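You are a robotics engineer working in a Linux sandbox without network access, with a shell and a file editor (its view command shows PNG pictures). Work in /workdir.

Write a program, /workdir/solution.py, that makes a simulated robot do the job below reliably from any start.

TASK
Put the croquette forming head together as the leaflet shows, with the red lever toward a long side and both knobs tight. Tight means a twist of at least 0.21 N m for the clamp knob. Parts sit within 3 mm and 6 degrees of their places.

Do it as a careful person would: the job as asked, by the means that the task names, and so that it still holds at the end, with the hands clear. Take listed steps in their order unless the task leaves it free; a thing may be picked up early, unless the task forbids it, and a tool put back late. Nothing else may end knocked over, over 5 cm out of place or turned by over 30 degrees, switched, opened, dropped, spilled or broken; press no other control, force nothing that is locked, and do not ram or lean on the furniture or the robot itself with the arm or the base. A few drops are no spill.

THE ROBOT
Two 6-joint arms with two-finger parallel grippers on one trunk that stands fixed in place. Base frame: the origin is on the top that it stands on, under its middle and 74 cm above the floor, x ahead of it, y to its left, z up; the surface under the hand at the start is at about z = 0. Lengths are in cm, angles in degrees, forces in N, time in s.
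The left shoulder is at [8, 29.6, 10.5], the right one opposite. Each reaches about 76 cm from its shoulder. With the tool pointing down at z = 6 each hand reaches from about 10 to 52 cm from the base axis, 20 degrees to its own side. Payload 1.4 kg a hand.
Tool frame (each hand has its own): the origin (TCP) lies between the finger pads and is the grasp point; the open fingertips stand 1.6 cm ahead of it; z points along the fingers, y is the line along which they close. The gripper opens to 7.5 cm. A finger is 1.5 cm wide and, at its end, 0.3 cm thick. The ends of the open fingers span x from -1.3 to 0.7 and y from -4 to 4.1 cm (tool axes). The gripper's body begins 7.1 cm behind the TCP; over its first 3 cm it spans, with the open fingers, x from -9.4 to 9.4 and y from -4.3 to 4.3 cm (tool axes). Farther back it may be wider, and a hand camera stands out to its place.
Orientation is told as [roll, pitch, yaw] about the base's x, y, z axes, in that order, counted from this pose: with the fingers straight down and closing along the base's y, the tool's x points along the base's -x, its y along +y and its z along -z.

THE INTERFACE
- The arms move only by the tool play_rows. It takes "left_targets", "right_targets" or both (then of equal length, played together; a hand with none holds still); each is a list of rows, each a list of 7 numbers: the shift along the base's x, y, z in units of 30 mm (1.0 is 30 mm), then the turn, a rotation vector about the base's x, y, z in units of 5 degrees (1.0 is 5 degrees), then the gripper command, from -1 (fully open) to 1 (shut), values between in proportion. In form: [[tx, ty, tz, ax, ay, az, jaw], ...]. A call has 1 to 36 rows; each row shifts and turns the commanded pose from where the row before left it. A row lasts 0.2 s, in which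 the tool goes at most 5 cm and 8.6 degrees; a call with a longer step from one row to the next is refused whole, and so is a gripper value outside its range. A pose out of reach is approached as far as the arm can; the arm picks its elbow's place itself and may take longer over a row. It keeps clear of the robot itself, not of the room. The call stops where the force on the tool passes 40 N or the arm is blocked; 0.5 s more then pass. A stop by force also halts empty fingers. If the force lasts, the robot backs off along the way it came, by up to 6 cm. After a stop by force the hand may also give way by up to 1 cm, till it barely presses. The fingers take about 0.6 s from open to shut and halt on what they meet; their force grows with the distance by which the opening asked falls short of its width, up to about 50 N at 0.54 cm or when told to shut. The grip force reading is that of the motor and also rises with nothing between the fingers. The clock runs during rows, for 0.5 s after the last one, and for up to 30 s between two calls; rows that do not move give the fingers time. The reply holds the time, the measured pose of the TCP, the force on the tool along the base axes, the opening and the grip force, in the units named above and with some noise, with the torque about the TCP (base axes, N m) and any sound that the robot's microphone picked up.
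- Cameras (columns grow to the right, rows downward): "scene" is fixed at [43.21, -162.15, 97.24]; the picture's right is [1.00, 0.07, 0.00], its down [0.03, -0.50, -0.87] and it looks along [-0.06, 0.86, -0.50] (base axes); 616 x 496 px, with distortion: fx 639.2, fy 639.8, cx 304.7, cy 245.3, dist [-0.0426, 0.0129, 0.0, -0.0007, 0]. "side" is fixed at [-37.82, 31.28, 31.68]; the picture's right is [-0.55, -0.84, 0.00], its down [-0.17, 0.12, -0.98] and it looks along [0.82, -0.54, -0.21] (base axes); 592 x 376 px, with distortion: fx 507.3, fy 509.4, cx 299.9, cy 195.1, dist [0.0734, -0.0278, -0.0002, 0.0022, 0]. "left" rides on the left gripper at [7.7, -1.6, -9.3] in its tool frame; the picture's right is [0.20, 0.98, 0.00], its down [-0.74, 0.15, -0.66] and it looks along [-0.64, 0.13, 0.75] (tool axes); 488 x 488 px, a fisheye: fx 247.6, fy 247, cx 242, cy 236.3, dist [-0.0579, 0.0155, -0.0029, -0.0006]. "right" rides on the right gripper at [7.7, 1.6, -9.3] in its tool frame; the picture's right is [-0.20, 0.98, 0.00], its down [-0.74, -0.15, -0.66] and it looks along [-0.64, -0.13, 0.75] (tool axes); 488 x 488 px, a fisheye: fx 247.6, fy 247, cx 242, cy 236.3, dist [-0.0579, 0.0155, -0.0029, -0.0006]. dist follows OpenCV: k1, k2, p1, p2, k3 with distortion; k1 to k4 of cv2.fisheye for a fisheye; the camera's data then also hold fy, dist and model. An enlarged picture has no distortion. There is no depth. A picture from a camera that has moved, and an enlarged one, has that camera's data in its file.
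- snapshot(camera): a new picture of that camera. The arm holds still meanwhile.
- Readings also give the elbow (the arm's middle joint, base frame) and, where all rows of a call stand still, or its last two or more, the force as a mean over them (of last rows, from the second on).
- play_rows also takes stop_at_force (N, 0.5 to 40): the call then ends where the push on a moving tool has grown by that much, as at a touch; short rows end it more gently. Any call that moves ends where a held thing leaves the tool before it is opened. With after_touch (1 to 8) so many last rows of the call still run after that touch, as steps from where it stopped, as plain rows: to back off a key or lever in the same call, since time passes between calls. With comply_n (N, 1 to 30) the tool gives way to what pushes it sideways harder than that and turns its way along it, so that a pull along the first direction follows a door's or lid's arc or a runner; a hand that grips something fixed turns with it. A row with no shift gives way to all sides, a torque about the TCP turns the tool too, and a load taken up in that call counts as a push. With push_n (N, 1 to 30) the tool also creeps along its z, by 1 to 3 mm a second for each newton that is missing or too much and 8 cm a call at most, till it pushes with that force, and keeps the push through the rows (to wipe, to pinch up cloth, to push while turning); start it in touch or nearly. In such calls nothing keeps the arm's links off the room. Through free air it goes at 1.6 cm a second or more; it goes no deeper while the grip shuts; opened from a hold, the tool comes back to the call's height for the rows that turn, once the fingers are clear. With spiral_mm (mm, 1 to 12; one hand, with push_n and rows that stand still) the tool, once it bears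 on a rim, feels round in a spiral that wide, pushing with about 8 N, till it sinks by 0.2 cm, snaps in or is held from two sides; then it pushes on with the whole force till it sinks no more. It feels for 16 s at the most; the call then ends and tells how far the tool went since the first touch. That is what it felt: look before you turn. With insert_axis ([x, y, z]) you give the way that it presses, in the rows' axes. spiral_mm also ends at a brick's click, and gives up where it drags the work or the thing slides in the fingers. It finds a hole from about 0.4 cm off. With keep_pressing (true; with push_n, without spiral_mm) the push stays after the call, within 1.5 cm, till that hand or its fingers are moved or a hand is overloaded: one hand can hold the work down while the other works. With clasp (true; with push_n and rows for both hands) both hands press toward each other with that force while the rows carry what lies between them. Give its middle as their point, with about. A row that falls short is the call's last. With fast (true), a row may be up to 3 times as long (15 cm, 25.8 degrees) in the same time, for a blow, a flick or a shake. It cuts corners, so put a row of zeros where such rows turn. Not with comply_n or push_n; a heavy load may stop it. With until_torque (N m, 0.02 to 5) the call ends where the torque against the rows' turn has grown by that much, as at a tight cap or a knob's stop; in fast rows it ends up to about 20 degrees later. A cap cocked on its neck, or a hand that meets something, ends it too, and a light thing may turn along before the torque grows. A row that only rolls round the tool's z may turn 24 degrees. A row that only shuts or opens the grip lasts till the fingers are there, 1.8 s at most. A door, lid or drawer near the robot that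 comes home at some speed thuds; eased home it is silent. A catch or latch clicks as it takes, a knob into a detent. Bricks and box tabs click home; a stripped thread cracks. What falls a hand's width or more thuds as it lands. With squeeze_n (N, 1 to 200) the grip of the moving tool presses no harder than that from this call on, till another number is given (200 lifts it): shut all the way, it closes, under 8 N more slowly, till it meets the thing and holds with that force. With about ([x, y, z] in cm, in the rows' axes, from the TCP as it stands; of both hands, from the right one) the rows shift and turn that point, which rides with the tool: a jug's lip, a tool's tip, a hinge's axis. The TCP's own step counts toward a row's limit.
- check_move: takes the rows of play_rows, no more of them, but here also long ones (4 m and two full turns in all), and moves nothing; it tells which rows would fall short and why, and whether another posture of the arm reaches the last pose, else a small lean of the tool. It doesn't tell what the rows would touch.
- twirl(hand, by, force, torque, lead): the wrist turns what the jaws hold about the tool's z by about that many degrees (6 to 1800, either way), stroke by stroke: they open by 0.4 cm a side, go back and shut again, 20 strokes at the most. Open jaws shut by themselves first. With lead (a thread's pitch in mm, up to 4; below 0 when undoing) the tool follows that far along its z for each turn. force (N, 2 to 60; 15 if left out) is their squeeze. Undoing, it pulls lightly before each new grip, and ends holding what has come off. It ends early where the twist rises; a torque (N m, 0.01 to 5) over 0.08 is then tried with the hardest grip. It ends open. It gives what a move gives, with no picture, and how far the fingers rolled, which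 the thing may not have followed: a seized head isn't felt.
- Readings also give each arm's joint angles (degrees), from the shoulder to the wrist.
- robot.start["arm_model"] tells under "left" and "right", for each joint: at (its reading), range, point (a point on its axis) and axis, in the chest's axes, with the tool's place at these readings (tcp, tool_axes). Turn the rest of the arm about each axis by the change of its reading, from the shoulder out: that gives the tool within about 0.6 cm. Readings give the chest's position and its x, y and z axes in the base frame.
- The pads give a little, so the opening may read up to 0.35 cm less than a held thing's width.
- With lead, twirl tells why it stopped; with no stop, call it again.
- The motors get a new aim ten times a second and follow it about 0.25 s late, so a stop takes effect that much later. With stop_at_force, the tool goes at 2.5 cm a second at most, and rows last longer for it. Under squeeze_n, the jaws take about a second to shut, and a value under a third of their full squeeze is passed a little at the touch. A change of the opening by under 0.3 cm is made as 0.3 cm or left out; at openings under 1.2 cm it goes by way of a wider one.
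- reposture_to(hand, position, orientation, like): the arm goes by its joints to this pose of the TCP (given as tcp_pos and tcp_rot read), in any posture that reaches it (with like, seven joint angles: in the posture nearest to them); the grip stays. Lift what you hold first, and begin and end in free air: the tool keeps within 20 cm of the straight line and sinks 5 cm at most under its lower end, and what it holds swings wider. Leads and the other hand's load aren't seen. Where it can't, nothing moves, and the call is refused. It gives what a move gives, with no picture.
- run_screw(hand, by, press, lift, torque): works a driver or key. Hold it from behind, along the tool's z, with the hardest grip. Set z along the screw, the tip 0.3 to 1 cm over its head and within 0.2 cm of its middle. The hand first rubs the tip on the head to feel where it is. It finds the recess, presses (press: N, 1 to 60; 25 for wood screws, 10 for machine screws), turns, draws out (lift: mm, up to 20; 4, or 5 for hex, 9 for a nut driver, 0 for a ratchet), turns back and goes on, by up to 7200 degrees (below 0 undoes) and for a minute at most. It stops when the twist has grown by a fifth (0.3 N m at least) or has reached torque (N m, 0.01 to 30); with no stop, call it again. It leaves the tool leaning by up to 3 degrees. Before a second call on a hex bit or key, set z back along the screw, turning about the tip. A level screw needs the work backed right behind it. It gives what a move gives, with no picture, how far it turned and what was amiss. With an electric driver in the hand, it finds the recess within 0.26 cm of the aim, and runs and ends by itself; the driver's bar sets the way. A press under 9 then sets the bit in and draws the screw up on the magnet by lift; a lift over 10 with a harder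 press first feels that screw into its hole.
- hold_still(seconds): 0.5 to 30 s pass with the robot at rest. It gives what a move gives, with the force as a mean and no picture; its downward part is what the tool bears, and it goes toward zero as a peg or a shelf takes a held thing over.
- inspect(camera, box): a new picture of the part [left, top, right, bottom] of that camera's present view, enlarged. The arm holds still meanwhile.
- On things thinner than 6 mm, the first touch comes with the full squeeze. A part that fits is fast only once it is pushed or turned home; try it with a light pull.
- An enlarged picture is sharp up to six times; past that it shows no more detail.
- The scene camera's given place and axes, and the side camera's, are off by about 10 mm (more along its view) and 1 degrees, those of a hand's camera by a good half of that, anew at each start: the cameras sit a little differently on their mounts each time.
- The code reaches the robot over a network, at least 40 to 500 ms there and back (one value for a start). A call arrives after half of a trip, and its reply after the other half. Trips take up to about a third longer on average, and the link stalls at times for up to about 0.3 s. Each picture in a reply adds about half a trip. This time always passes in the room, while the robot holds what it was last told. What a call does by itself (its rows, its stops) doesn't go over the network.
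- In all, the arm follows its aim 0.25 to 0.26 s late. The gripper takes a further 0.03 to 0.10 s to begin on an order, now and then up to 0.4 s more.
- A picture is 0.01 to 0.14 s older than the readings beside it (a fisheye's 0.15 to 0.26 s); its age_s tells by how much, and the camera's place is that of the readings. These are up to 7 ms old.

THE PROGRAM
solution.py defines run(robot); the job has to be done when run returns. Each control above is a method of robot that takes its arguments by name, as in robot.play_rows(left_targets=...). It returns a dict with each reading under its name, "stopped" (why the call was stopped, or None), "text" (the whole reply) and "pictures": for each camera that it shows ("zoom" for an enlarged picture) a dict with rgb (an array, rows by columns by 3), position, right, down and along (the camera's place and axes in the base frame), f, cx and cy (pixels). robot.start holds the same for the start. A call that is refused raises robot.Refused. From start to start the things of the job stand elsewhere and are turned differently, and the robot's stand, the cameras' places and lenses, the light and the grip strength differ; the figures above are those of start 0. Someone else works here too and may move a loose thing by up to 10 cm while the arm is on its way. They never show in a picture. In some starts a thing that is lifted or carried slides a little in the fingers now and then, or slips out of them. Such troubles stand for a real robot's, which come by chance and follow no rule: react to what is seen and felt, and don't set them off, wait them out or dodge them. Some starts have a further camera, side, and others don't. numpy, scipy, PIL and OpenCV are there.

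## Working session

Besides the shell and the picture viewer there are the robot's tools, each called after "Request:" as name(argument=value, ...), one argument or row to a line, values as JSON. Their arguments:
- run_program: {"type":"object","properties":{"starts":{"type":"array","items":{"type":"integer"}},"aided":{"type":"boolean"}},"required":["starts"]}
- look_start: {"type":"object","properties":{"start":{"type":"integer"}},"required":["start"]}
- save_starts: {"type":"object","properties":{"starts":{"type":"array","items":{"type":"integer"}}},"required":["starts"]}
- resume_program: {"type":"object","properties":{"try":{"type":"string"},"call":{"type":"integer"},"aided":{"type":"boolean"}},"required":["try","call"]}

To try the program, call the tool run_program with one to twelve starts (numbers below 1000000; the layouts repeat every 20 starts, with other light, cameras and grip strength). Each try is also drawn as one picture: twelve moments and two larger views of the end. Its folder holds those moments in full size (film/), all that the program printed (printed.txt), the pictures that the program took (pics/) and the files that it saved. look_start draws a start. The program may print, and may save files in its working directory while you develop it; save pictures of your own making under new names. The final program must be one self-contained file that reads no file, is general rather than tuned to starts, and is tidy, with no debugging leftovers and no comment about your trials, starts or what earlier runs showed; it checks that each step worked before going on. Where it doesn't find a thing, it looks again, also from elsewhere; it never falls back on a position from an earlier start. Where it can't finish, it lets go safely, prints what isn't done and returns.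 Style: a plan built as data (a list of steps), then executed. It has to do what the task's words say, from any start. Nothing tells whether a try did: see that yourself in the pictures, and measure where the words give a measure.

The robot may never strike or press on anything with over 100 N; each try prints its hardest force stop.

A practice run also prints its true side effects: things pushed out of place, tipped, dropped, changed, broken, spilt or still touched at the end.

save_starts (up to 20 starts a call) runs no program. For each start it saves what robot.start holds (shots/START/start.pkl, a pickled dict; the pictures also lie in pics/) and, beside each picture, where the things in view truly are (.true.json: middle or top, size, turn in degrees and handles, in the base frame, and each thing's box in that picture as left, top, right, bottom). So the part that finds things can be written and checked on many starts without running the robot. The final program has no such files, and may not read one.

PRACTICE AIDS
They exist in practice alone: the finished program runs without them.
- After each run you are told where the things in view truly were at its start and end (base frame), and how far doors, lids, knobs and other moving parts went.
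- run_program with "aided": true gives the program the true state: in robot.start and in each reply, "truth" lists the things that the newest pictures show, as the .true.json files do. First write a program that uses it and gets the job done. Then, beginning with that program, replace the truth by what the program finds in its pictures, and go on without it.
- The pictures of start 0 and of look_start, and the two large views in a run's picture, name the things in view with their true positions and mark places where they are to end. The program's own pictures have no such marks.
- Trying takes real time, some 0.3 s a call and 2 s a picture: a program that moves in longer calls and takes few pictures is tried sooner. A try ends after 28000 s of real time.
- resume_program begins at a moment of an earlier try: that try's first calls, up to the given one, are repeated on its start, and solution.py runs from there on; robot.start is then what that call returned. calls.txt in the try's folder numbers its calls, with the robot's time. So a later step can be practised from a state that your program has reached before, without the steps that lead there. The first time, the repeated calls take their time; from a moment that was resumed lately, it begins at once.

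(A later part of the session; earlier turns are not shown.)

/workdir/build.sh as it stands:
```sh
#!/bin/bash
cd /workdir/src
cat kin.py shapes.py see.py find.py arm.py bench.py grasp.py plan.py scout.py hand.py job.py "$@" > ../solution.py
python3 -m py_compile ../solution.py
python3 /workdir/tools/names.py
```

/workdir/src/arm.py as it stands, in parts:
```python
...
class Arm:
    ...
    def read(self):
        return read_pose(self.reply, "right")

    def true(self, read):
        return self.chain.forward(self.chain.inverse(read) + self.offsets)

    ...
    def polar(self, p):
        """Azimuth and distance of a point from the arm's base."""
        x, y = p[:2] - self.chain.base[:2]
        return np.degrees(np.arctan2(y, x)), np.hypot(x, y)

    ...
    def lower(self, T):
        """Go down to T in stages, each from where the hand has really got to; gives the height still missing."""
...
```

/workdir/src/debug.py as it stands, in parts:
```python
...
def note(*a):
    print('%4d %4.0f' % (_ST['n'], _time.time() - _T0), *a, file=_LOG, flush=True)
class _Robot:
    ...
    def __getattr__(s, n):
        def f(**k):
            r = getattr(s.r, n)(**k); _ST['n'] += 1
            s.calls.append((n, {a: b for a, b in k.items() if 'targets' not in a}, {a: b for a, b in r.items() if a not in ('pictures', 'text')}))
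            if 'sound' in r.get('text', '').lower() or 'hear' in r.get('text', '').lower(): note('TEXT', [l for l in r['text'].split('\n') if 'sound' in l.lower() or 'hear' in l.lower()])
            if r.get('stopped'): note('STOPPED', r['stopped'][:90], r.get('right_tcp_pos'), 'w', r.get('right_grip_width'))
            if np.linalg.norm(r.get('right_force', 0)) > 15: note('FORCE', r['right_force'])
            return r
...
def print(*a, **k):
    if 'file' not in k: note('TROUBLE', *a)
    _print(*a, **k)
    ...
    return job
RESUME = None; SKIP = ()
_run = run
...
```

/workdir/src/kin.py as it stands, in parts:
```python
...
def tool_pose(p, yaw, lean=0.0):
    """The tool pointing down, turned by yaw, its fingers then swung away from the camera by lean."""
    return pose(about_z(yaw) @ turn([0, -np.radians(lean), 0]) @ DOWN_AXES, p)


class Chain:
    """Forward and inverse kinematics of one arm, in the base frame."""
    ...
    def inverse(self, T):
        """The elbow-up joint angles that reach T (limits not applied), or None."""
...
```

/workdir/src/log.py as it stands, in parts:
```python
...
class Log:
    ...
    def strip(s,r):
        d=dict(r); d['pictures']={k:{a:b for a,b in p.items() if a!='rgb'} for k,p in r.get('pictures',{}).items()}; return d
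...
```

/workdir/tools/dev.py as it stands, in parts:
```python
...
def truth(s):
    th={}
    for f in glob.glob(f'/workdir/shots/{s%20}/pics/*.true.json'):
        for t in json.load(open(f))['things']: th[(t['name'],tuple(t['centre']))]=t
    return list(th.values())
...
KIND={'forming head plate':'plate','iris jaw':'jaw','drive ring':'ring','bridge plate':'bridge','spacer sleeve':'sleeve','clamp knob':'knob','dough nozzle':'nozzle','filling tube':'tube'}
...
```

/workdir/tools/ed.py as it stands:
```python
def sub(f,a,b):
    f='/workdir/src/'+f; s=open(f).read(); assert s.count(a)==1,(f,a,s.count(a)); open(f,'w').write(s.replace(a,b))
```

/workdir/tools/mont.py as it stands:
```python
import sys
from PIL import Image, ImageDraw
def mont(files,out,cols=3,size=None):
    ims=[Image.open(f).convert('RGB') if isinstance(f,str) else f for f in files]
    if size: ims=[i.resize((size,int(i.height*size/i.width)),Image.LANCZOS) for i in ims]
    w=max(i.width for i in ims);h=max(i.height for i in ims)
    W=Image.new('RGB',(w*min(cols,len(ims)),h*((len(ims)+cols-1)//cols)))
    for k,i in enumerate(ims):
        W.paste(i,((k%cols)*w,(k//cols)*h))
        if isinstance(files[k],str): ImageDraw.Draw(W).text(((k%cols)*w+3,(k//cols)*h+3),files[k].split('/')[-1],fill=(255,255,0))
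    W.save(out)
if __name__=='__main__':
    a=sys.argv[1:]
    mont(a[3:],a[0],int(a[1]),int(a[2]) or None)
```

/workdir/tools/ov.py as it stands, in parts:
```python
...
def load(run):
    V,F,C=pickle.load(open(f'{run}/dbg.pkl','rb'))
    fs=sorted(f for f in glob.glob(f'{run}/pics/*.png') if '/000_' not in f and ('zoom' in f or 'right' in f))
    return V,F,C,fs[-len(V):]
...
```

```bash
cd /workdir; cat > /tmp/q.py <<'E'
import pickle,sys,numpy as np
np.set_printoptions(precision=1,suppress=True,linewidth=200)
V,F,C=pickle.load(open(sys.argv[1]+'/dbg.pkl','rb'))
for i in range(int(sys.argv[2]),int(sys.argv[3])):
    n,k,r=C[i]
    print(i+1,n,k,'t',r.get('t'),np.array(r.get('right_joint angles',0)),np.array(r.get('right_tcp_pos',0)),np.array(r.get('right_force',0)),np.array(r.get('right_ft_torque',0))*10,r.get('stopped'))
E
ls runs/020_start25 | head -30; python3 /tmp/q.py runs/020_start25 62 100; sed -n 1,400p runs/020_start25/log.txt | awk '$1>=62 && $1<=100' | cut -c1-170
```

```text
calls.txt
dbg.pkl
film
film.png
log.txt
pics
printed.txt
solution.py
state1.pkl
state10.pkl
state11.pkl
state12.pkl
state13.pkl
state14.pkl
state15.pkl
state2.pkl
state3.pkl
state4.pkl
state5.pkl
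state6.pkl
state7.pkl
state8.pkl
state9.pkl
63 inspect {'camera': 'right', 'box': [118, 64, 355, 301]} t None 0 0 0 0 None
64 play_rows {} t 142.6 [33.8 23.6  0.  92.7 64.  88.7 -7.5] [ 33.3 -12.    5.2] [-0.9 -1.1 -0.7] [ 0.2  0.1 -0.4] None
65 play_rows {} t 144.4 [33.8 23.9  0.  93.6 62.8 88.7 -7.5] [ 33.3 -12.    4.7] [0.3 0.1 2.9] [ 0.8 -0.2 -0.3] None
66 play_rows {} t 145.9 [33.8 23.8  0.  93.6 62.8 88.7 -7.5] [ 33.3 -12.    4.7] [0.6 0.5 1.3] [-0.4  0.5  0.4] None
67 play_rows {} t 147.9 [33.7 23.4  0.  90.  67.3 88.7 -7.6] [ 33.3 -12.    6.5] [-0.2 -0.3 -0.9] [-0.2 -0.3 -0.2] None
68 inspect {'camera': 'right', 'box': [119, 63, 359, 302]} t None 0 0 0 0 None
69 play_rows {} t 154.6 [ 85.   43.2   0.   52.4  83.7  88.9 -54.9] [13.  12.3  9.2] [ 0.1 -2.4 -0.3] [0.  0.2 0.5] None
70 snapshot {'camera': 'right'} t None 0 0 0 0 None
71 inspect {'camera': 'right', 'box': [181, 118, 301, 238]} t None 0 0 0 0 None
72 play_rows {} t 160.4 [ 85.3  41.4   0.   61.9  75.8  88.6 -55.4] [12.6 12.1  6.3] [0.  1.2 1. ] [-0.1  0.2 -0.2] None
73 inspect {'camera': 'right', 'box': [181, 139, 301, 259]} t None 0 0 0 0 None
74 play_rows {} t 166.1 [ 87.   41.9   0.   60.9  75.8  88.3 -57.2] [11.4 12.8  6.4] [1.  4.4 1.6] [-0.9 -0.2  0.1] None
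75 inspect {'camera': 'right', 'box': [174, 124, 295, 245]} t None 0 0 0 0 None
76 play_rows {} t 170.9 [ 87.7  42.    0.   61.1  75.5  88.1 -58.1] [10.9 13.   6.2] [-0.5  1.3  0.3] [ 0.  -0.1 -0.1] None
77 inspect {'camera': 'right', 'box': [169, 119, 291, 242]} t None 0 0 0 0 None
78 play_rows {} t 176.2 [ 87.9  42.4   0.   61.1  75.6  88.  -58.2] [10.7 12.9  5.9] [0.7 1.2 0.6] [-0.4 -0.2 -0.1] None
79 inspect {'camera': 'right', 'box': [164, 119, 289, 243]} t None 0 0 0 0 None
80 play_rows {} t 178.6 [ 87.9  42.4   0.   64.5  71.8  88.  -58.1] [10.7 13.1  4.4] [0.7 1.1 0.3] [-0.1 -0.1  0.1] None
81 play_rows {} t 180.4 [ 88.   42.4   0.   65.5  70.5  88.  -58.1] [10.7 13.2  4. ] [0.  0.7 0.6] [-0.5  0.2 -0.1] None
82 play_rows {} t 182.2 [ 88.   42.4   0.   65.8  70.3  88.  -58.1] [10.7 13.1  3.8] [-0.3  0.5 -0.1] [-0.1  0.   0.1] None
83 play_rows {} t 183.5 [ 88.   42.3   0.   66.2  69.9  88.  -58.4] [10.7 13.1  3.8] [0.4 3.  1.5] [-0.1 -0.1  0. ] None
84 play_rows {} t 185.6 [ 87.9  42.3   0.   61.3  74.8  88.  -58.5] [10.8 13.3  5.9] [ 0.1 -0.8 -0.6] [ 0.3 -0.1  0. ] None
85 play_rows {} t 187.0 [ 87.9  42.3   0.   58.4  77.7  88.  -58.6] [10.8 13.2  7.2] [ 0.5 -1.6 -1.3] [ 0.2 -0.3  0.1] None
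86 inspect {'camera': 'right', 'box': [159, 130, 294, 264]} t None 0 0 0 0 None
87 play_rows {} t 188.6 [ 87.9  42.3   0.   58.4  77.7  88.  -58.6] [10.8 13.2  7.2] [-0.4 -1.1 -0.8] [ 0.1  0.2 -0.2] None
88 inspect {'camera': 'right', 'box': [160, 130, 294, 264]} t None 0 0 0 0 None
89 play_rows {'squeeze_n': 200} t 190.1 [ 87.9  42.3   0.   58.4  77.7  88.  -58.6] [10.8 13.2  7.2] [ 0.5 -0.4 -0.7] [0.  0.1 0.2] None
90 play_rows {} t 192.6 [ 87.9  42.3   0.   58.4  77.7  88.  -58.6] [10.8 13.2  7.2] [-0.4 -0.8 -1.1] [0.6 0.  0. ] None
91 play_rows {} t 194.4 [ 87.9  42.3   0.   58.4  77.7  88.  -58.6] [10.8 13.2  7.2] [-0.5 -0.3 -0.3] [ 0.2 -0.2 -0.3] None
92 inspect {'camera': 'right', 'box': [160, 130, 294, 264]} t None 0 0 0 0 None
93 play_rows {} t 199.7 [ 88.   42.2   0.   65.9  70.3  88.3 -58.4] [10.7 13.1  3.9] [0.  0.9 0.7] [-0.3 -0.3 -0.1] None
94 play_rows {} t 202.3 [ 81.4  43.    0.   65.2  70.2  88.4 -22.8] [13.4 11.1  3.7] [0.3 1.6 2.6] [-0.2  0.3  0.2] None
95 play_rows {} t 204.8 [ 81.4  43.    0.   65.3  70.1  88.3 -22.8] [13.4 11.1  3.6] [1.2 5.4 6.3] [-0.5  1.2  0.2] None
96 play_rows {} t 206.8 [ 81.4  42.2   0.   66.7  68.9  88.4 -22.8] [13.4 11.1  3.6] [-0.1  4.   9.3] [-2.8  0.7  0.2] None
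97 play_rows {} t 208.3 [ 81.4  42.1   0.   66.8  68.9  88.3 -22.8] [13.4 11.1  3.6] [-0.6 -0.2  0.8] [-0.2  0.1  0. ] None
98 play_rows {} t 210.3 [ 81.2  42.7   0.   63.6  72.2  88.5 -22.6] [13.6 11.   4.7] [ 0.1 -1.  -1.1] [-0.2  0.2  0. ] None
99 play_rows {} t 215.8 [ 34.   11.2   0.   90.9  72.1  89.5 -36.8] [ 33.3 -14.6  12.9] [1.4 1.9 0.8] [-0.2  0.4  0. ] None
100 snapshot {'camera': 'right'} t None 0 0 0 0 None
  62  983    settle [-0.05  0.04  0.01 -0.01  0.14  0.19] [1.  0.1 0. ]
  63  985    fit v28 jaw share 0.71 n 301 [ 0.    0.    0.01  0.06 -0.03  0.09]
  63  985    fit v28 plate share 0.79 n 700 [ 0.15 -0.01  0.09  0.12 -0.24  0.22]
  63  985   MISS 0.077 [-0.08  0.02  0.04  0.35 -0.02 -0.11]
  63  985   level [-0.08  0.02  1.84  0.35 -0.02 -0.11] [1.  0.1 0. ]
  64  989   level [-0.11  0.02  0.55  0.35 -0.02 -0.21] [-0.9 -1.1 -0.7]
  64  989   insert
  64  989   level [-0.11  0.02  0.55  0.35 -0.02 -0.21] [-0.9 -1.1 -0.7]
  65  992   level [-0.12 -0.03  0.06  0.25 -0.02 -0.21] [0.3 0.1 2.9]
  67  997   check
  68 1000    fit v29 plate share 0.78 n 700 [-0.09  0.07  0.1   0.25 -0.24 -0.2 ]
  68 1000    fit v29 jaw share 0.75 n 371 [-0.07 -0.03  0.03 -0.24  0.16 -0.12]
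  68 1000 STEP 1 jaw 2 on its pin 
  68 1000   pick jaw cost 0.6 az/r [82.6  43.16] q [ 88.  44.  64.  71.  89. -58.] lean 0
  71 1011    fit v31 jaw share 0.63 n 325 [-0.2  -0.29  0.77  0.59  0.57  0.77]
  72 1016    settle [ 2.09 -0.92  0.28 -0.3  -0.11 -5.85] [0.  1.2 1. ]
  73 1019    fit v32 jaw share 0.65 n 311 [-0.01  0.07  0.05  0.27  0.24 -0.11]
  74 1027    settle [ 0.89 -0.24  0.29  0.    0.03 -2.36] [1.  4.4 1.6]
  75 1030    fit v33 jaw share 0.63 n 357 [-0.01  0.03  0.   -0.05  0.09  0.07]
  76 1034    settle [ 0.34 -0.11  0.11  0.03  0.15 -0.73] [-0.5  1.3  0.3]
  77 1038    fit v34 jaw share 0.65 n 377 [ 0.06 -0.01  0.02 -0.05  0.09 -0.  ]
  78 1044    settle [ 0.1  -0.13 -0.18 -0.48  0.17 -0.51] [0.7 1.2 0.6]
  79 1047    fit v35 jaw share 0.65 n 380 [-0.06 -0.03  0.02 -0.03 -0.02  0.07]
  82 1055    lower [ 0.14  0.03 -0.03  0.14  0.15 -0.6 ] [-0.3  0.5 -0.1]
  86 1065    fit v36 jaw share 0.62 n 268 [-0.01  0.02  0.01  0.15 -0.04  0.65]
  86 1065   picked w 1.06 hold vs plan [-0.09  0.03  0.06  0.08 -0.3  -0.35]
  88 1070    fit v37 jaw share 0.62 n 269 [ 0.    0.   -0.    0.03 -0.05  0.04]
  88 1070    fit v37 plate share 0.00 n 0 [0. 0. 0. 0. 0. 0.]
  88 1070 TROUBLE jaw 2 on its pin: the base plate is not where it was
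  88 1070 STEP 1 jaw 2 on its pin AGAIN
  90 1077   SETDOWN jaw [14.77 12.29]
  92 1082    fit v38 jaw share 0.63 n 268 [ 0.   -0.   -0.   -0.09 -0.03  0.03]
  93 1090    settle [-4.77  3.76  0.22  1.22 -0.41 71.04] [0.  0.9 0.7]
  96 1100    lower [-2.08  1.71  0.79  1.74 -0.41 28.85] [-0.1  4.   9.3]
```

```bash
cd /workdir; sed -n 66,100p runs/020_start25/calls.txt | cut -c1-260; cat runs/020_start25/printed.txt | head -30; grep -n "calibrate" runs/020_start25/log.txt; python3 -c "
import pickle
d=pickle.load(open('runs/020_start25/state1.pkl','rb'))
print(d['start']['arm_model']['right'])"
```

```text
66 145.9 s play_rows
67 147.9 s play_rows
68 148.7 s inspect
69 154.6 s play_rows
70 155.0 s snapshot
71 155.5 s inspect
72 160.4 s play_rows
73 161.4 s inspect
74 166.1 s play_rows
75 166.4 s inspect
76 170.9 s play_rows
77 171.7 s inspect
78 176.2 s play_rows
79 176.5 s inspect
80 178.6 s play_rows
81 180.4 s play_rows
82 182.2 s play_rows
83 183.5 s play_rows
84 185.6 s play_rows
85 187.0 s play_rows
86 187.3 s inspect
87 188.6 s play_rows
88 188.9 s inspect
89 190.1 s play_rows
90 192.6 s play_rows
91 194.4 s play_rows
92 194.7 s inspect
93 199.7 s play_rows
94 202.3 s play_rows
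95 204.8 s play_rows
96 206.8 s play_rows
97 208.3 s play_rows
98 210.3 s play_rows
99 215.8 s play_rows
100 216.6 s snapshot
jaw 2 on its pin: the base plate is not where it was
second sleeve on its stud: something has been moved
The forming head is put together.
calls 678 time 4265
2:  38   82 calibrate 16 2 [ 0.    0.01 -0.36  0.73  1.14 -0.09] [ 0.17  0.03 -0.39  0.11  0.85 -0.19] rms [0.12 0.17 0.23 0.54 0.39 0.28]
3:  38   84 calibrate 16 2 [-0.    0.01 -0.35  0.72  1.15 -0.09] [ 0.17  0.03 -0.39  0.11  0.85 -0.19] rms [0.12 0.18 0.23 0.55 0.39 0.29]
{'at': [0.34, 26.5, 0.0, 73.66, 81.74, 89.63, 0.47], 'range': [[-148.0, 173.0], [-88.0, 118.0], [0.0, 0.0], [2.0, 175.0], [-88.0, 88.0], [2.0, 178.0], [-118.0, 118.0]], 'point': [[6.0, -30.0, -4.09], [8.0, -29.99, 0.0], [8.0, -29.99, 0.0], [19.78, -29.92, 23.63], [44.95, -29.77, 25.21], [48.66, -29.75, 17.68], [44.59, -29.75, 14.29]], 'axis': [[0.0, 0.0, 1.0], [-0.0059, 1.0, 0.0], [0.0, 0.0, 0.0], [-0.0059, 1.0, 0.0], [-0.0059, 1.0, 0.0], [-0.9994, -0.0059, 0.0333], [-0.0333, 0.0062, -0.9994]], 'slides': [False, False, False, False, False, False, False], 'tcp': [39.76, -29.66, 1.34], 'tool_axes': [[-0.9994, 0.0024, 0.0333], [0.0026, 1.0, 0.0061], [-0.0333, 0.0062, -0.9994]]}
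```

```bash
cd /workdir; cp runs/020_start25/state1.pkl /workdir/st25_1.pkl; python3 - <<'E'
exec(open('tools/ed.py').read())
sub('src/debug.py',"""            if 'sound' in r.get('text', '').lower() or 'hear' in r.get('text', '').lower(): note('TEXT', [l for l in r['text'].split('\\n') if 'sound' in l.lower() or 'hear' in l.lower()])
""","""            odd = [l for l in r.get('text', '').split('\\n') if l.strip() and not l.startswith(('t:', 'left_', 'right_', 'chest'))]
            if odd and n not in ('inspect', 'snapshot'): note('TEXT', [l[:400] for l in odd])
            if _ST['n'] >= STOP_AT: raise KeyError('stop')
""")
sub('src/debug.py',"RESUME = None; SKIP = ()","RESUME = None; SKIP = (); STOP_AT = 10**9")
E
echo "RESUME='/workdir/st25_1.pkl'; STOP_AT=92" > src/cfg.py; ./build.sh debug.py cfg.py; python3 -c "
import pickle
d=pickle.load(open('st25_1.pkl','rb')); print(d['n'])"
```

```text
68Traceback (most recent call last):
  File "<stdin>", line 2, in <module>
  File "<string>", line 2, in sub
FileNotFoundError: [Errno 2] No such file or directory: '/workdir/src/src/debug.py'
```

```bash
cd /workdir; cat tools/ed.py; python3 - <<'E'
exec(open('tools/ed.py').read())
sub('debug.py',"""            if 'sound' in r.get('text', '').lower() or 'hear' in r.get('text', '').lower(): note('TEXT', [l for l in r['text'].split('\\n') if 'sound' in l.lower() or 'hear' in l.lower()])
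""","""            odd = [l for l in r.get('text', '').split('\\n') if l.strip() and not l.startswith(('t:', 'left_', 'right_', 'chest'))]
            if odd and n not in ('inspect', 'snapshot'): note('TEXT', [l[:400] for l in odd])
            if _ST['n'] >= STOP_AT: raise KeyError('stop')
""")
sub('debug.py',"RESUME = None; SKIP = ()","RESUME = None; SKIP = (); STOP_AT = 10**9")
E
./build.sh debug.py cfg.py
```

```text
def sub(f,a,b):
    f='/workdir/src/'+f; s=open(f).read(); assert s.count(a)==1,(f,a,s.count(a)); open(f,'w').write(s.replace(a,b))
```

Request:
resume_program(
  try="020_start25",
  call=68,
  aided=true,
)

```text
start 25: the program ran to its end; ended at 189 s after 24 calls; force stops 0; side effects: fh jaw4 is still touched; picture: runs/021_start25/film.png
truly, at the start (base frame, cm): forming head plate middle [36.1, -13.5, 3.6], turned -48.0 degrees; iris jaw middle [12.6, -15.3, 1.5], turned 110.0 degrees; iris jaw middle [33.5, 13.3, 1.5], turned -151.0 degrees; iris jaw middle [18.6, -2.1, 1.5], turned 46.0 degrees; iris jaw middle [25.9, 6.0, 1.5], turned 35.0 degrees; iris jaw middle [10.9, 12.6, 1.5], turned -18.0 degrees; iris jaw middle [50.3, -4.0, 1.5], turned -133.0 degrees; drive ring middle [51.0, -23.6, 1.7], turned 137.0 degrees; bridge plate middle [30.3, -38.6, 0.5], turned 147.0 degrees; dough nozzle middle [58.2, -13.4, 1.7], turned 174.0 degrees; filling tube middle [56.5, -6.8, 2.2], turned 28.0 degrees; spacer sleeve middle [61.0, -25.8, 1.6], turned 93.0 degrees; spacer sleeve middle [20.7, -13.1, 1.6], turned -107.0 degrees; clamp knob middle [24.1, -17.3, 0.9], turned 156.0 degrees; clamp knob middle [44.0, 0.5, 0.9], turned 142.0 degrees; forming head leaflet middle [53.6, 16.9, 13.3], turned -45.0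 degrees
truly, at the end (base frame, cm): forming head plate middle [36.1, -13.5, 3.6], turned -48.0 degrees; iris jaw middle [33.5, -11.9, 3.1], turned 132.0 degrees; iris jaw middle [33.5, 13.3, 1.5], turned -151.0 degrees; iris jaw middle [18.6, -2.1, 1.5], turned 46.0 degrees; iris jaw middle [25.9, 6.0, 1.5], turned 35.0 degrees; iris jaw middle [10.9, 13.0, 5.1], turned -18.0 degrees; iris jaw middle [50.3, -4.0, 1.5], turned -133.0 degrees; drive ring middle [51.0, -23.6, 1.7], turned 137.0 degrees; bridge plate middle [30.3, -38.6, 0.5], turned 147.0 degrees; dough nozzle middle [58.2, -13.4, 1.7], turned 174.0 degrees; filling tube middle [56.5, -6.8, 2.2], turned 28.0 degrees; spacer sleeve middle [61.0, -25.8, 1.6], turned 93.0 degrees; spacer sleeve middle [20.7, -13.1, 1.6], turned -107.0 degrees; clamp knob middle [24.1, -17.3, 0.9], turned 156.0 degrees; clamp knob middle [44.0, 0.5, 0.9], turned 142.0 degrees; forming head leaflet middle [53.6, 16.9, 13.3], turned -45.0 degrees
jaw 2 on its pin: the base plate is not where it was
FAILED KeyError('stop')
calls 92 time 115
```

```bash
cd /workdir; grep -n TEXT runs/021_start25/log.txt | cut -c1-900 | head -20
```

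```text
18:  70   86 TEXT ['right hand out of reach, approached as far as the arm can: row 22 (row 22: the arm would meet the other arm; short by 1.2 cm and 3.0 degrees)', "right joints allow a turn about the tool's z of: [30.0, -60.0]"]
20:  73   91 TEXT ["right joints allow a turn about the tool's z of: [180.0, -60.0]"]
23:  75   94 TEXT ["right joints allow a turn about the tool's z of: [180.0, -60.0]"]
26:  77   98 TEXT ["right joints allow a turn about the tool's z of: [10.0, -60.0]"]
29:  79  101 TEXT ["right joints allow a turn about the tool's z of: [10.0, -50.0]"]
32:  81  103 TEXT ["right joints allow a turn about the tool's z of: [20.0, -50.0]"]
33:  82  104 TEXT ["right joints allow a turn about the tool's z of: [180.0, -50.0]"]
34:  83  105 TEXT ["right joints allow a turn about the tool's z of: [180.0, -50.0]"]
36:  84  106 TEXT ["right joints allow a turn about the tool's z of: [180.0, -50.0]"]
37:  85  107 TEXT ["right joints allow a turn about the tool's z of: [10.0, -50.0]"]
38:  86  108 TEXT ['right hand out of reach, approached as far as the arm can: row 3 (row 3: the arm would meet the other arm; short by 0.7 cm and 0.0 degrees)', "right joints allow a turn about the tool's z of: [0.0, -50.0]"]
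41:  88  110 TEXT ['right hand out of reach, approached as far as the arm can: row 1 (row 1: the arm would meet the other arm; short by 0.5 cm and 0.0 degrees)', "right joints allow a turn about the tool's z of: [0.0, -50.0]"]
46:  90  112 TEXT ["right joints allow a turn about the tool's z of: [0.0, -50.0]"]
47:  91  113 TEXT ["right joints allow a turn about the tool's z of: [0.0, -50.0]"]
49:  92  115 TEXT ['right hand out of reach, approached as far as the arm can: row 4 (row 4: the arm would meet the other arm; short by 1.0 cm and 3.0 degrees)', "right joints allow a turn about the tool's z of: [0.0, -50.0]"]
```

```bash
cd /workdir; cat tools/dev.py; ls shots | head -30; python3 - <<'E'
import json,glob,pickle,numpy as np
exec(open('tools/dev.py').read())
for s in range(20):
    t=json.load(open(f'shots/{s}/pics/000_scene.true.json'))
    it=t if isinstance(t,list) else t.get('things',t)
    print(s,[ (x.get('middle'),x.get('turn')) for x in it if 'leaflet' in str(x.get('name'))])
st=pickle.load(open('shots/0/start.pkl','rb'))
ch=Chain(st,'left')
for r,z,lean in ((17,14,0),(25,14,0),(30,14,0),(35,14,0),(25,25,30),(30,30,45),(35,30,45),(40,35,60)):
    T=tool_pose(ch.base+np.r_[polar(r,90),z],90,lean); q=ch.inverse(T); print(r,z,lean,np.degrees(q).round())
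E
```

```text
import json,pickle,glob,sys,os
sys.path.insert(0,'/workdir/tools')
for _f in ['kin','shapes','see','find','arm','bench','grasp','plan','scout','hand','job']: exec(open(f'/workdir/src/{_f}.py').read())
from PIL import Image
from mont import mont
np.set_printoptions(precision=3,suppress=True,linewidth=200)
def loadpic(fn):
    c=json.load(open(fn.replace('.png','.json')));c['rgb']=np.array(Image.open(fn).convert('RGB'));return c
def truth(s):
    th={}
    for f in glob.glob(f'/workdir/shots/{s%20}/pics/*.true.json'):
        for t in json.load(open(f))['things']: th[(t['name'],tuple(t['centre']))]=t
    return list(th.values())
def draw(view,items,scale=2,im=None):
    im=cv2.resize(view.rgb,None,fx=scale,fy=scale,interpolation=cv2.INTER_CUBIC) if im is None else im
    for k,(bodies,X,*rest) in enumerate(items):
        e=Edges(view,bodies,X,rest[0] if rest else (),most=900)
        if len(e.P)==0: continue
        for u in (view.project(apply(X,e.P))+.5)*scale-.5:
            cv2.circle(im,(int(round(u[0]*16)),int(round(u[1]*16))),10,[(255,0,0),(0,255,255),(255,0,255),(0,255,0)][k%4],-1,cv2.LINE_AA,4)
    return Image.fromarray(im)
I4=np.eye(4)
KIND={'forming head plate':'plate','iris jaw':'jaw','drive ring':'ring','bridge plate':'bridge','spacer sleeve':'sleeve','clamp knob':'knob','dough nozzle':'nozzle','filling tube':'tube'}
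def true_pose(t):
    k=KIND[t['name']];T=flat(*t['centre'][:2],t['yaw'])
    return T@flat(*{'jaw':(-3.0,-.85),'ring':(0,2.15)}.get(k,(0,0)))
def mkview(d):
    v=View.__new__(View);v.__dict__.update(d);v.image=cv2.GaussianBlur(((v.rgb.astype(np.float32)+8)/128)**GAMMA,(0,0),.7);v.fields={};v.hidden=[];return v
def mkarm(model,chest,given):
    a=Arm.__new__(Arm);a.chain=Chain({'arm_model':model,'chest position':chest},'right');a.given_mount=a.mount=given;a.offsets=np.zeros(6);return a
0
1
10
11
12
13
14
15
16
17
18
19
2
3
4
5
6
7
8
9
0 [(None, None)]
1 [(None, None)]
2 [(None, None)]
3 [(None, None)]
4 [(None, None)]
5 [(None, None)]
6 [(None, None)]
7 [(None, None)]
8 [(None, None)]
9 [(None, None)]
10 [(None, None)]
11 [(None, None)]
12 [(None, None)]
13 [(None, None)]
14 [(None, None)]
15 [(None, None)]
16 [(None, None)]
17 [(None, None)]
18 [(None, None)]
19 [(None, None)]
17 14 0 [-90. -13. 112.  80.  90.  -0.]
25 14 0 [-90.   5.  96.  79.  90.   0.]
30 14 0 [-90.  16.  83.  81.  90.   0.]
35 14 0 [-90.  28.  66.  86.  90.   0.]
25 25 30 [-90. -16.  91.  75.  90.  -0.]
30 30 45 [-90. -15.  85.  65.  90.  -0.]
35 30 45 [-90.  -5.  77.  63.  90.   0.]
40 35 60 [-90.  -4.  74.  50.  90.   0.]
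```

View /workdir/runs/021_start25/film.png

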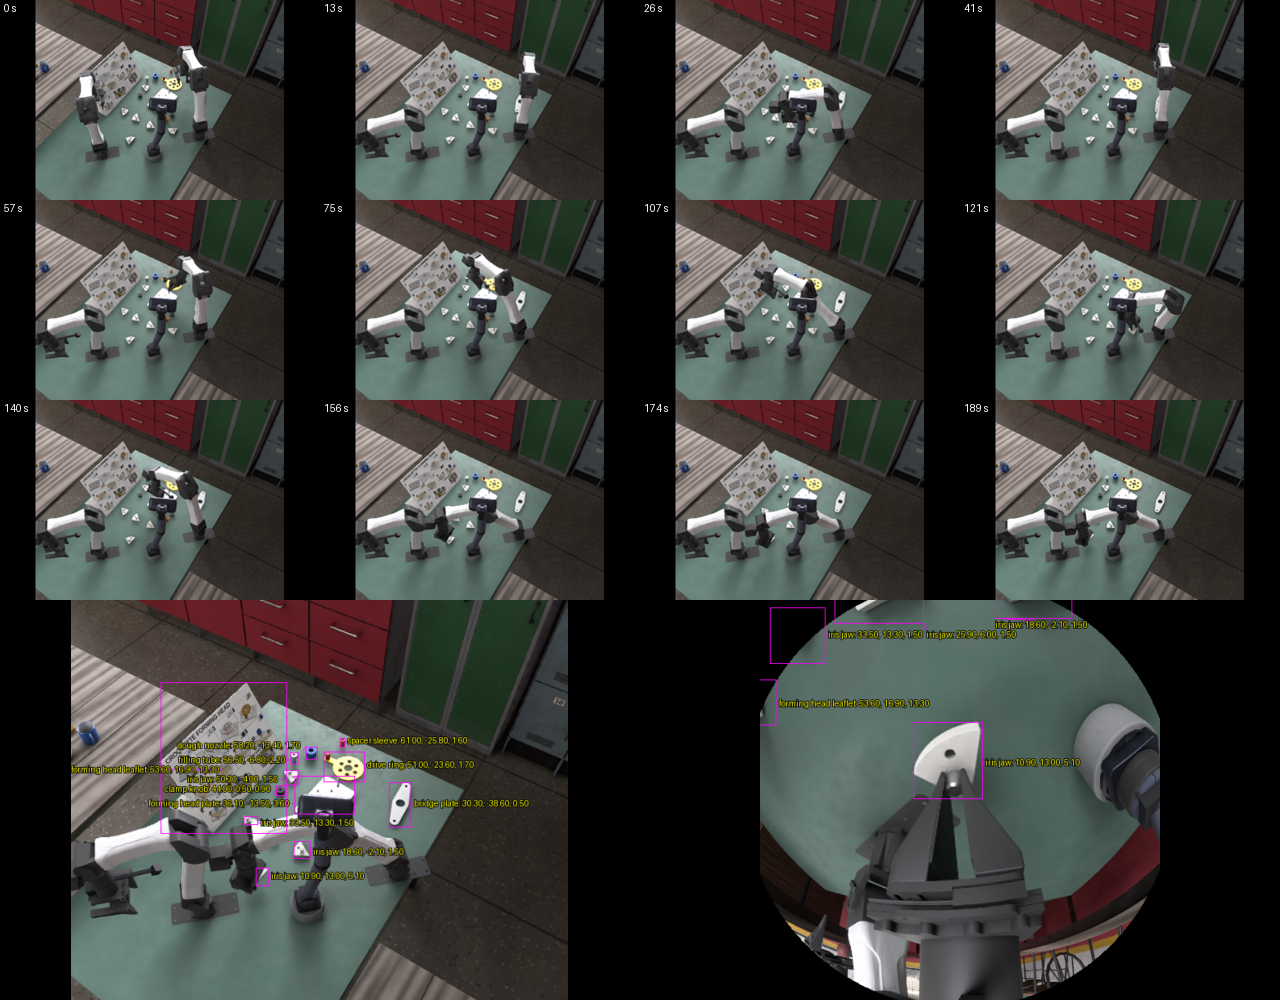

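```bash
cd /workdir; python3 - <<'E'
exec(open('tools/dev.py').read())
for s in range(20):
    T=truth(s)
    print(s,[(t['centre'],t['yaw']) for t in T if 'leaflet' in t['name']], 'maxy',max(t['centre'][1] for t in T if 'leaflet' not in t['name']), 'others',[ (t['name'],t['centre']) for t in T if t['name'] not in KIND and 'leaflet' not in t['name']])
E
```

```text
0 [([56.6, 11.5, 13.3], -44.0)] maxy 13.5 others []
1 [([53.6, 9.8, 13.3], -45.0)] maxy 7.3 others []
2 [([53.9, 15.5, 13.3], -46.0)] maxy 13.9 others []
3 [([53.7, 16.9, 13.3], -45.0)] maxy 16.1 others []
4 [([61.7, 2.1, 13.3], -45.0)] maxy 1.5 others []
5 [([53.6, 16.9, 13.3], -45.0)] maxy 13.3 others []
6 [([52.2, 16.5, 13.3], -45.0)] maxy 12.6 others []
7 [([58.4, 11.7, 13.3], -44.0)] maxy 10.6 others []
8 [([58.6, 10.2, 13.3], -44.0)] maxy 13.4 others []
9 [([53.6, 16.9, 13.3], -45.0)] maxy 18.9 others []
10 [([54.5, 15.8, 13.3], -45.0)] maxy 17.9 others []
11 [([54.1, 15.4, 13.3], -45.0)] maxy 13.0 others []
12 [([48.5, 13.3, 13.3], -48.0)] maxy 7.3 others []
13 [([54.3, 16.5, 13.3], -45.0)] maxy 15.9 others []
14 [([53.0, 18.2, 13.3], -45.0)] maxy 17.8 others []
15 [([54.0, 8.1, 13.3], -44.0)] maxy -2.0 others []
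16 [([50.6, 20.1, 13.3], -46.0)] maxy 20.8 others []
17 [([53.7, 9.8, 13.3], -45.0)] maxy 7.1 others []
18 [([53.8, 9.8, 13.3], -45.0)] maxy 7.5 others []
19 [([51.6, 19.5, 13.3], -45.0)] maxy 18.1 others []
```

```bash
cd /workdir; cat tools/t13.py; cat tools/t15.py; cat tools/ov.py; ls runs/020_start23/pics | head -5; python3 -c "
from PIL import Image
import glob
for f in sorted(glob.glob('runs/020_start23/pics/*.png'))[::40]: print(f,Image.open(f).size)"; du -sh runs; df -h /workdir | tail -1
```

```text
exec(open('/workdir/tools/dev.py').read())
import time
for s in (2,8):
    vs,P,model,chest,given=pickle.load(open(f'/workdir/runs/011_start{s}/views.pkl','rb'));arm=mkarm(model,chest,given)
    arm.offsets,arm.mount,P,G=pickle.load(open(f'/workdir/runs/011_start{s}/cal.pkl','rb'))
    V=[arm.place_camera(mkview(d)) for d in vs if d['fisheye'] is not None]
    TR=[(KIND[t['name']],G@true_pose(t)) for t in truth(s) if t['name'] in KIND]
    b=Bench(arm.chain.base);b.add('plate',P);b.fixtures.append((SHAPES['leaflet'],find_leaflet(V[:8],arm.chain.base)[0]))
    sup=b.support;L=[]
    def support(views,kind,T):
        r=sup(views,kind,T);L.append((kind,round(r[0],2),any(k==kind and same_place(k,r[1],U) for k,U in TR)));return r
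    b.support=support
    t=time.time();b.detect(V);print(time.time()-t,b.missing(),len(L))
    for k in COUNTS:print(k,sorted([float(l[1]) for l in L if l[0]==k and l[2]]),sorted([float(l[1]) for l in L if l[0]==k and not l[2]])[-4:],[round(min(float(np.linalg.norm(p.middle()-apply(U,middle_of(k)))) for kk,U in TR if kk==k),1) for p in b.of(k)])
# offline: planner + routes over the layouts
exec(open('/workdir/tools/dev.py').read())
import time
st=pickle.load(open(f'shots/0/start.pkl','rb'))
class R:
    start=st
    class Refused(Exception):pass
def fake(job):
    arm=job.arm;arm.rows=0;arm.top=0
    def pj(path,**k):
        if any(q is None for q in path): raise Trouble('out of reach')
        P=[arm.aim]+[arm.chain.forward(q) for q in path];rows=np.array(rows_along(P,0))
        if min(arm.chain.margin(q) for q in path)<-0.5: print('  LIMIT',min(arm.chain.margin(q) for q in path))
        if np.linalg.norm(rows[:,:3],axis=1).max()*3>5 or np.linalg.norm(rows[:,3:6],axis=1).max()*5>8.6:print('  STEP')
        arm.aim=P[-1];arm.rows+=len(path);arm.top=max(arm.top,max(p[2,3] for p in P))
    arm.play_joints=pj;arm.opening=lambda:arm.asked;arm.read=lambda:arm.aim
def bench_of(job,s):
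    b=job.bench
    for t in truth(s):
        if t['name'] in KIND:b.add(KIND[t['name']],true_pose(t))
        elif 'leaflet' in t['name']:b.fixtures.append((SHAPES['leaflet'],flat(*t['centre'][:2],t['yaw'])@flat(0,-9.65)))
    return b
if __name__=='__main__':
  for s in (map(int,sys.argv[1:]) if len(sys.argv)>1 else range(20)):
    job=Job(R);arm=job.arm;fake(job);t0=time.time();b=bench_of(job,s);out=[]
    def carry(g,rise):
        gr=GRIPS[g.part.kind];arm.asked=min(7.5,gr.width+PICK_GAP);arm.top=0
        job.hand.go(arm.above(g.part.T@g.hand,3.0)@BACK_OFF);H=squared(inv(g.hand),apply(g.hand,GRIP_POINT));job.hand.part,job.hand.hold=g.part,H;arm.asked=gr.width
        job.hand.go(raised(g.target,rise)@inv(H));g.part.T=g.target;job.hand.part=None;arm.aim=raised(g.target@inv(H),gr.rise+.5)
    def d(g,T):
        G=T@g.hand;return '%d/%d/e%d/r%d'%(tilt_of(G),np.degrees(arm.joints(G)[5]),np.degrees(arm.joints(G)[2]),np.degrees(np.arcsin(G[2,1])))
    for step in PLAN:
      try:
        if isinstance(step,Screwing):
            if g is None: continue
            k=best_stroke(arm,b,g.part);out.append('(%d/%d)'%(10*len(k)-10,tilt_of(k[0])));continue
        tg=[b.plate.T@x for x in step.seats]
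        g=best_grasp(arm,b,b.loose(step.kind),tg,step.depth+1.2,STEEPEST_FITTING);o=step.kind[0]
        if g is None:
            p=min(b.loose(step.kind),key=lambda p:arm.polar(p.middle())[1]);sp=[]
            g=nearer_grasp(arm,b,b.loose(step.kind));p=g.part if g else p
            if g is None:out.append(o+':FAIL(r%d,%d spots)'%(arm.polar(p.middle())[1],len(sp)));b.parts.remove(p);continue
            o+='[%s %.1f]'%(d(g,p.T),g.cost);carry(g,4)
            g=best_grasp(arm,b,[p],tg,step.depth+1.2,STEEPEST_FITTING)
            if g is None:out.append(o+':FAIL2');continue
        o+=':%s %.1f'%(d(g,g.part.T),g.cost) if g.cost>2 else '';carry(g,step.depth+1.4);g.part.seat=inv(b.plate.T)@g.target
        out.append(o+('^%d'%arm.top if arm.top>16 else ''))
      except Trouble as e:
        out.append(o+':TROUBLE(%s r%d)'%(e,arm.polar(g.part.middle())[1]));job.hand.part=None;g.part.T=g.target;g.part.seat=inv(b.plate.T)@g.target
    print(s,'%.0fs'%(time.time()-t0),arm.rows,' '.join(out),flush=True)
# overlay: python3 tools/ov.py RUN v1 v2 ...
exec(open('/workdir/tools/dev.py').read())
def load(run):
    V,F,C=pickle.load(open(f'{run}/dbg.pkl','rb'))
    fs=sorted(f for f in glob.glob(f'{run}/pics/*.png') if '/000_' not in f and ('zoom' in f or 'right' in f))
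    return V,F,C,fs[-len(V):]
def getview(V,fs,i):
    v=View(loadpic(fs[i]));v.__dict__.update(V[i]);v.hidden=[(gripper_shape(v.opening),inv(V[i]['mount']))];return v
if __name__=='__main__' and len(sys.argv)>2:
    run=glob.glob(f'/workdir/runs/{sys.argv[1]}*')[0];V,F,C,fs=load(run);ims=[]
    for a in sys.argv[2:]:
        i=int(a.rstrip('r'));v=getview(V,fs,i);B=lambda L:[(SHAPES[k],b) for k,b in L]
        ims.append(draw(v,[(B(f[1]),f[2],B(f[3])) for f in F if f[0]==i and f[1] and a[-1]!='r'],scale=1.5 if len(sys.argv)>3 else 2))
    mont(ims,'/tmp/a.png',min(len(ims),2 if len(ims)<5 else 3))
000_left.json
000_left.png
000_right.json
000_right.png
000_scene.json
runs/020_start23/pics/000_left.png (488, 488)
runs/020_start23/pics/107_zoom.png (488, 488)
runs/020_start23/pics/227_right.png (488, 488)
runs/020_start23/pics/348_right.png (488, 488)
runs/020_start23/pics/518_zoom.png (488, 488)
runs/020_start23/pics/622_zoom.png (488, 488)
runs/020_start23/pics/721_zoom.png (488, 488)
1.8G	runs
/dev/vda        252G  3.3G   78G   5% /
```

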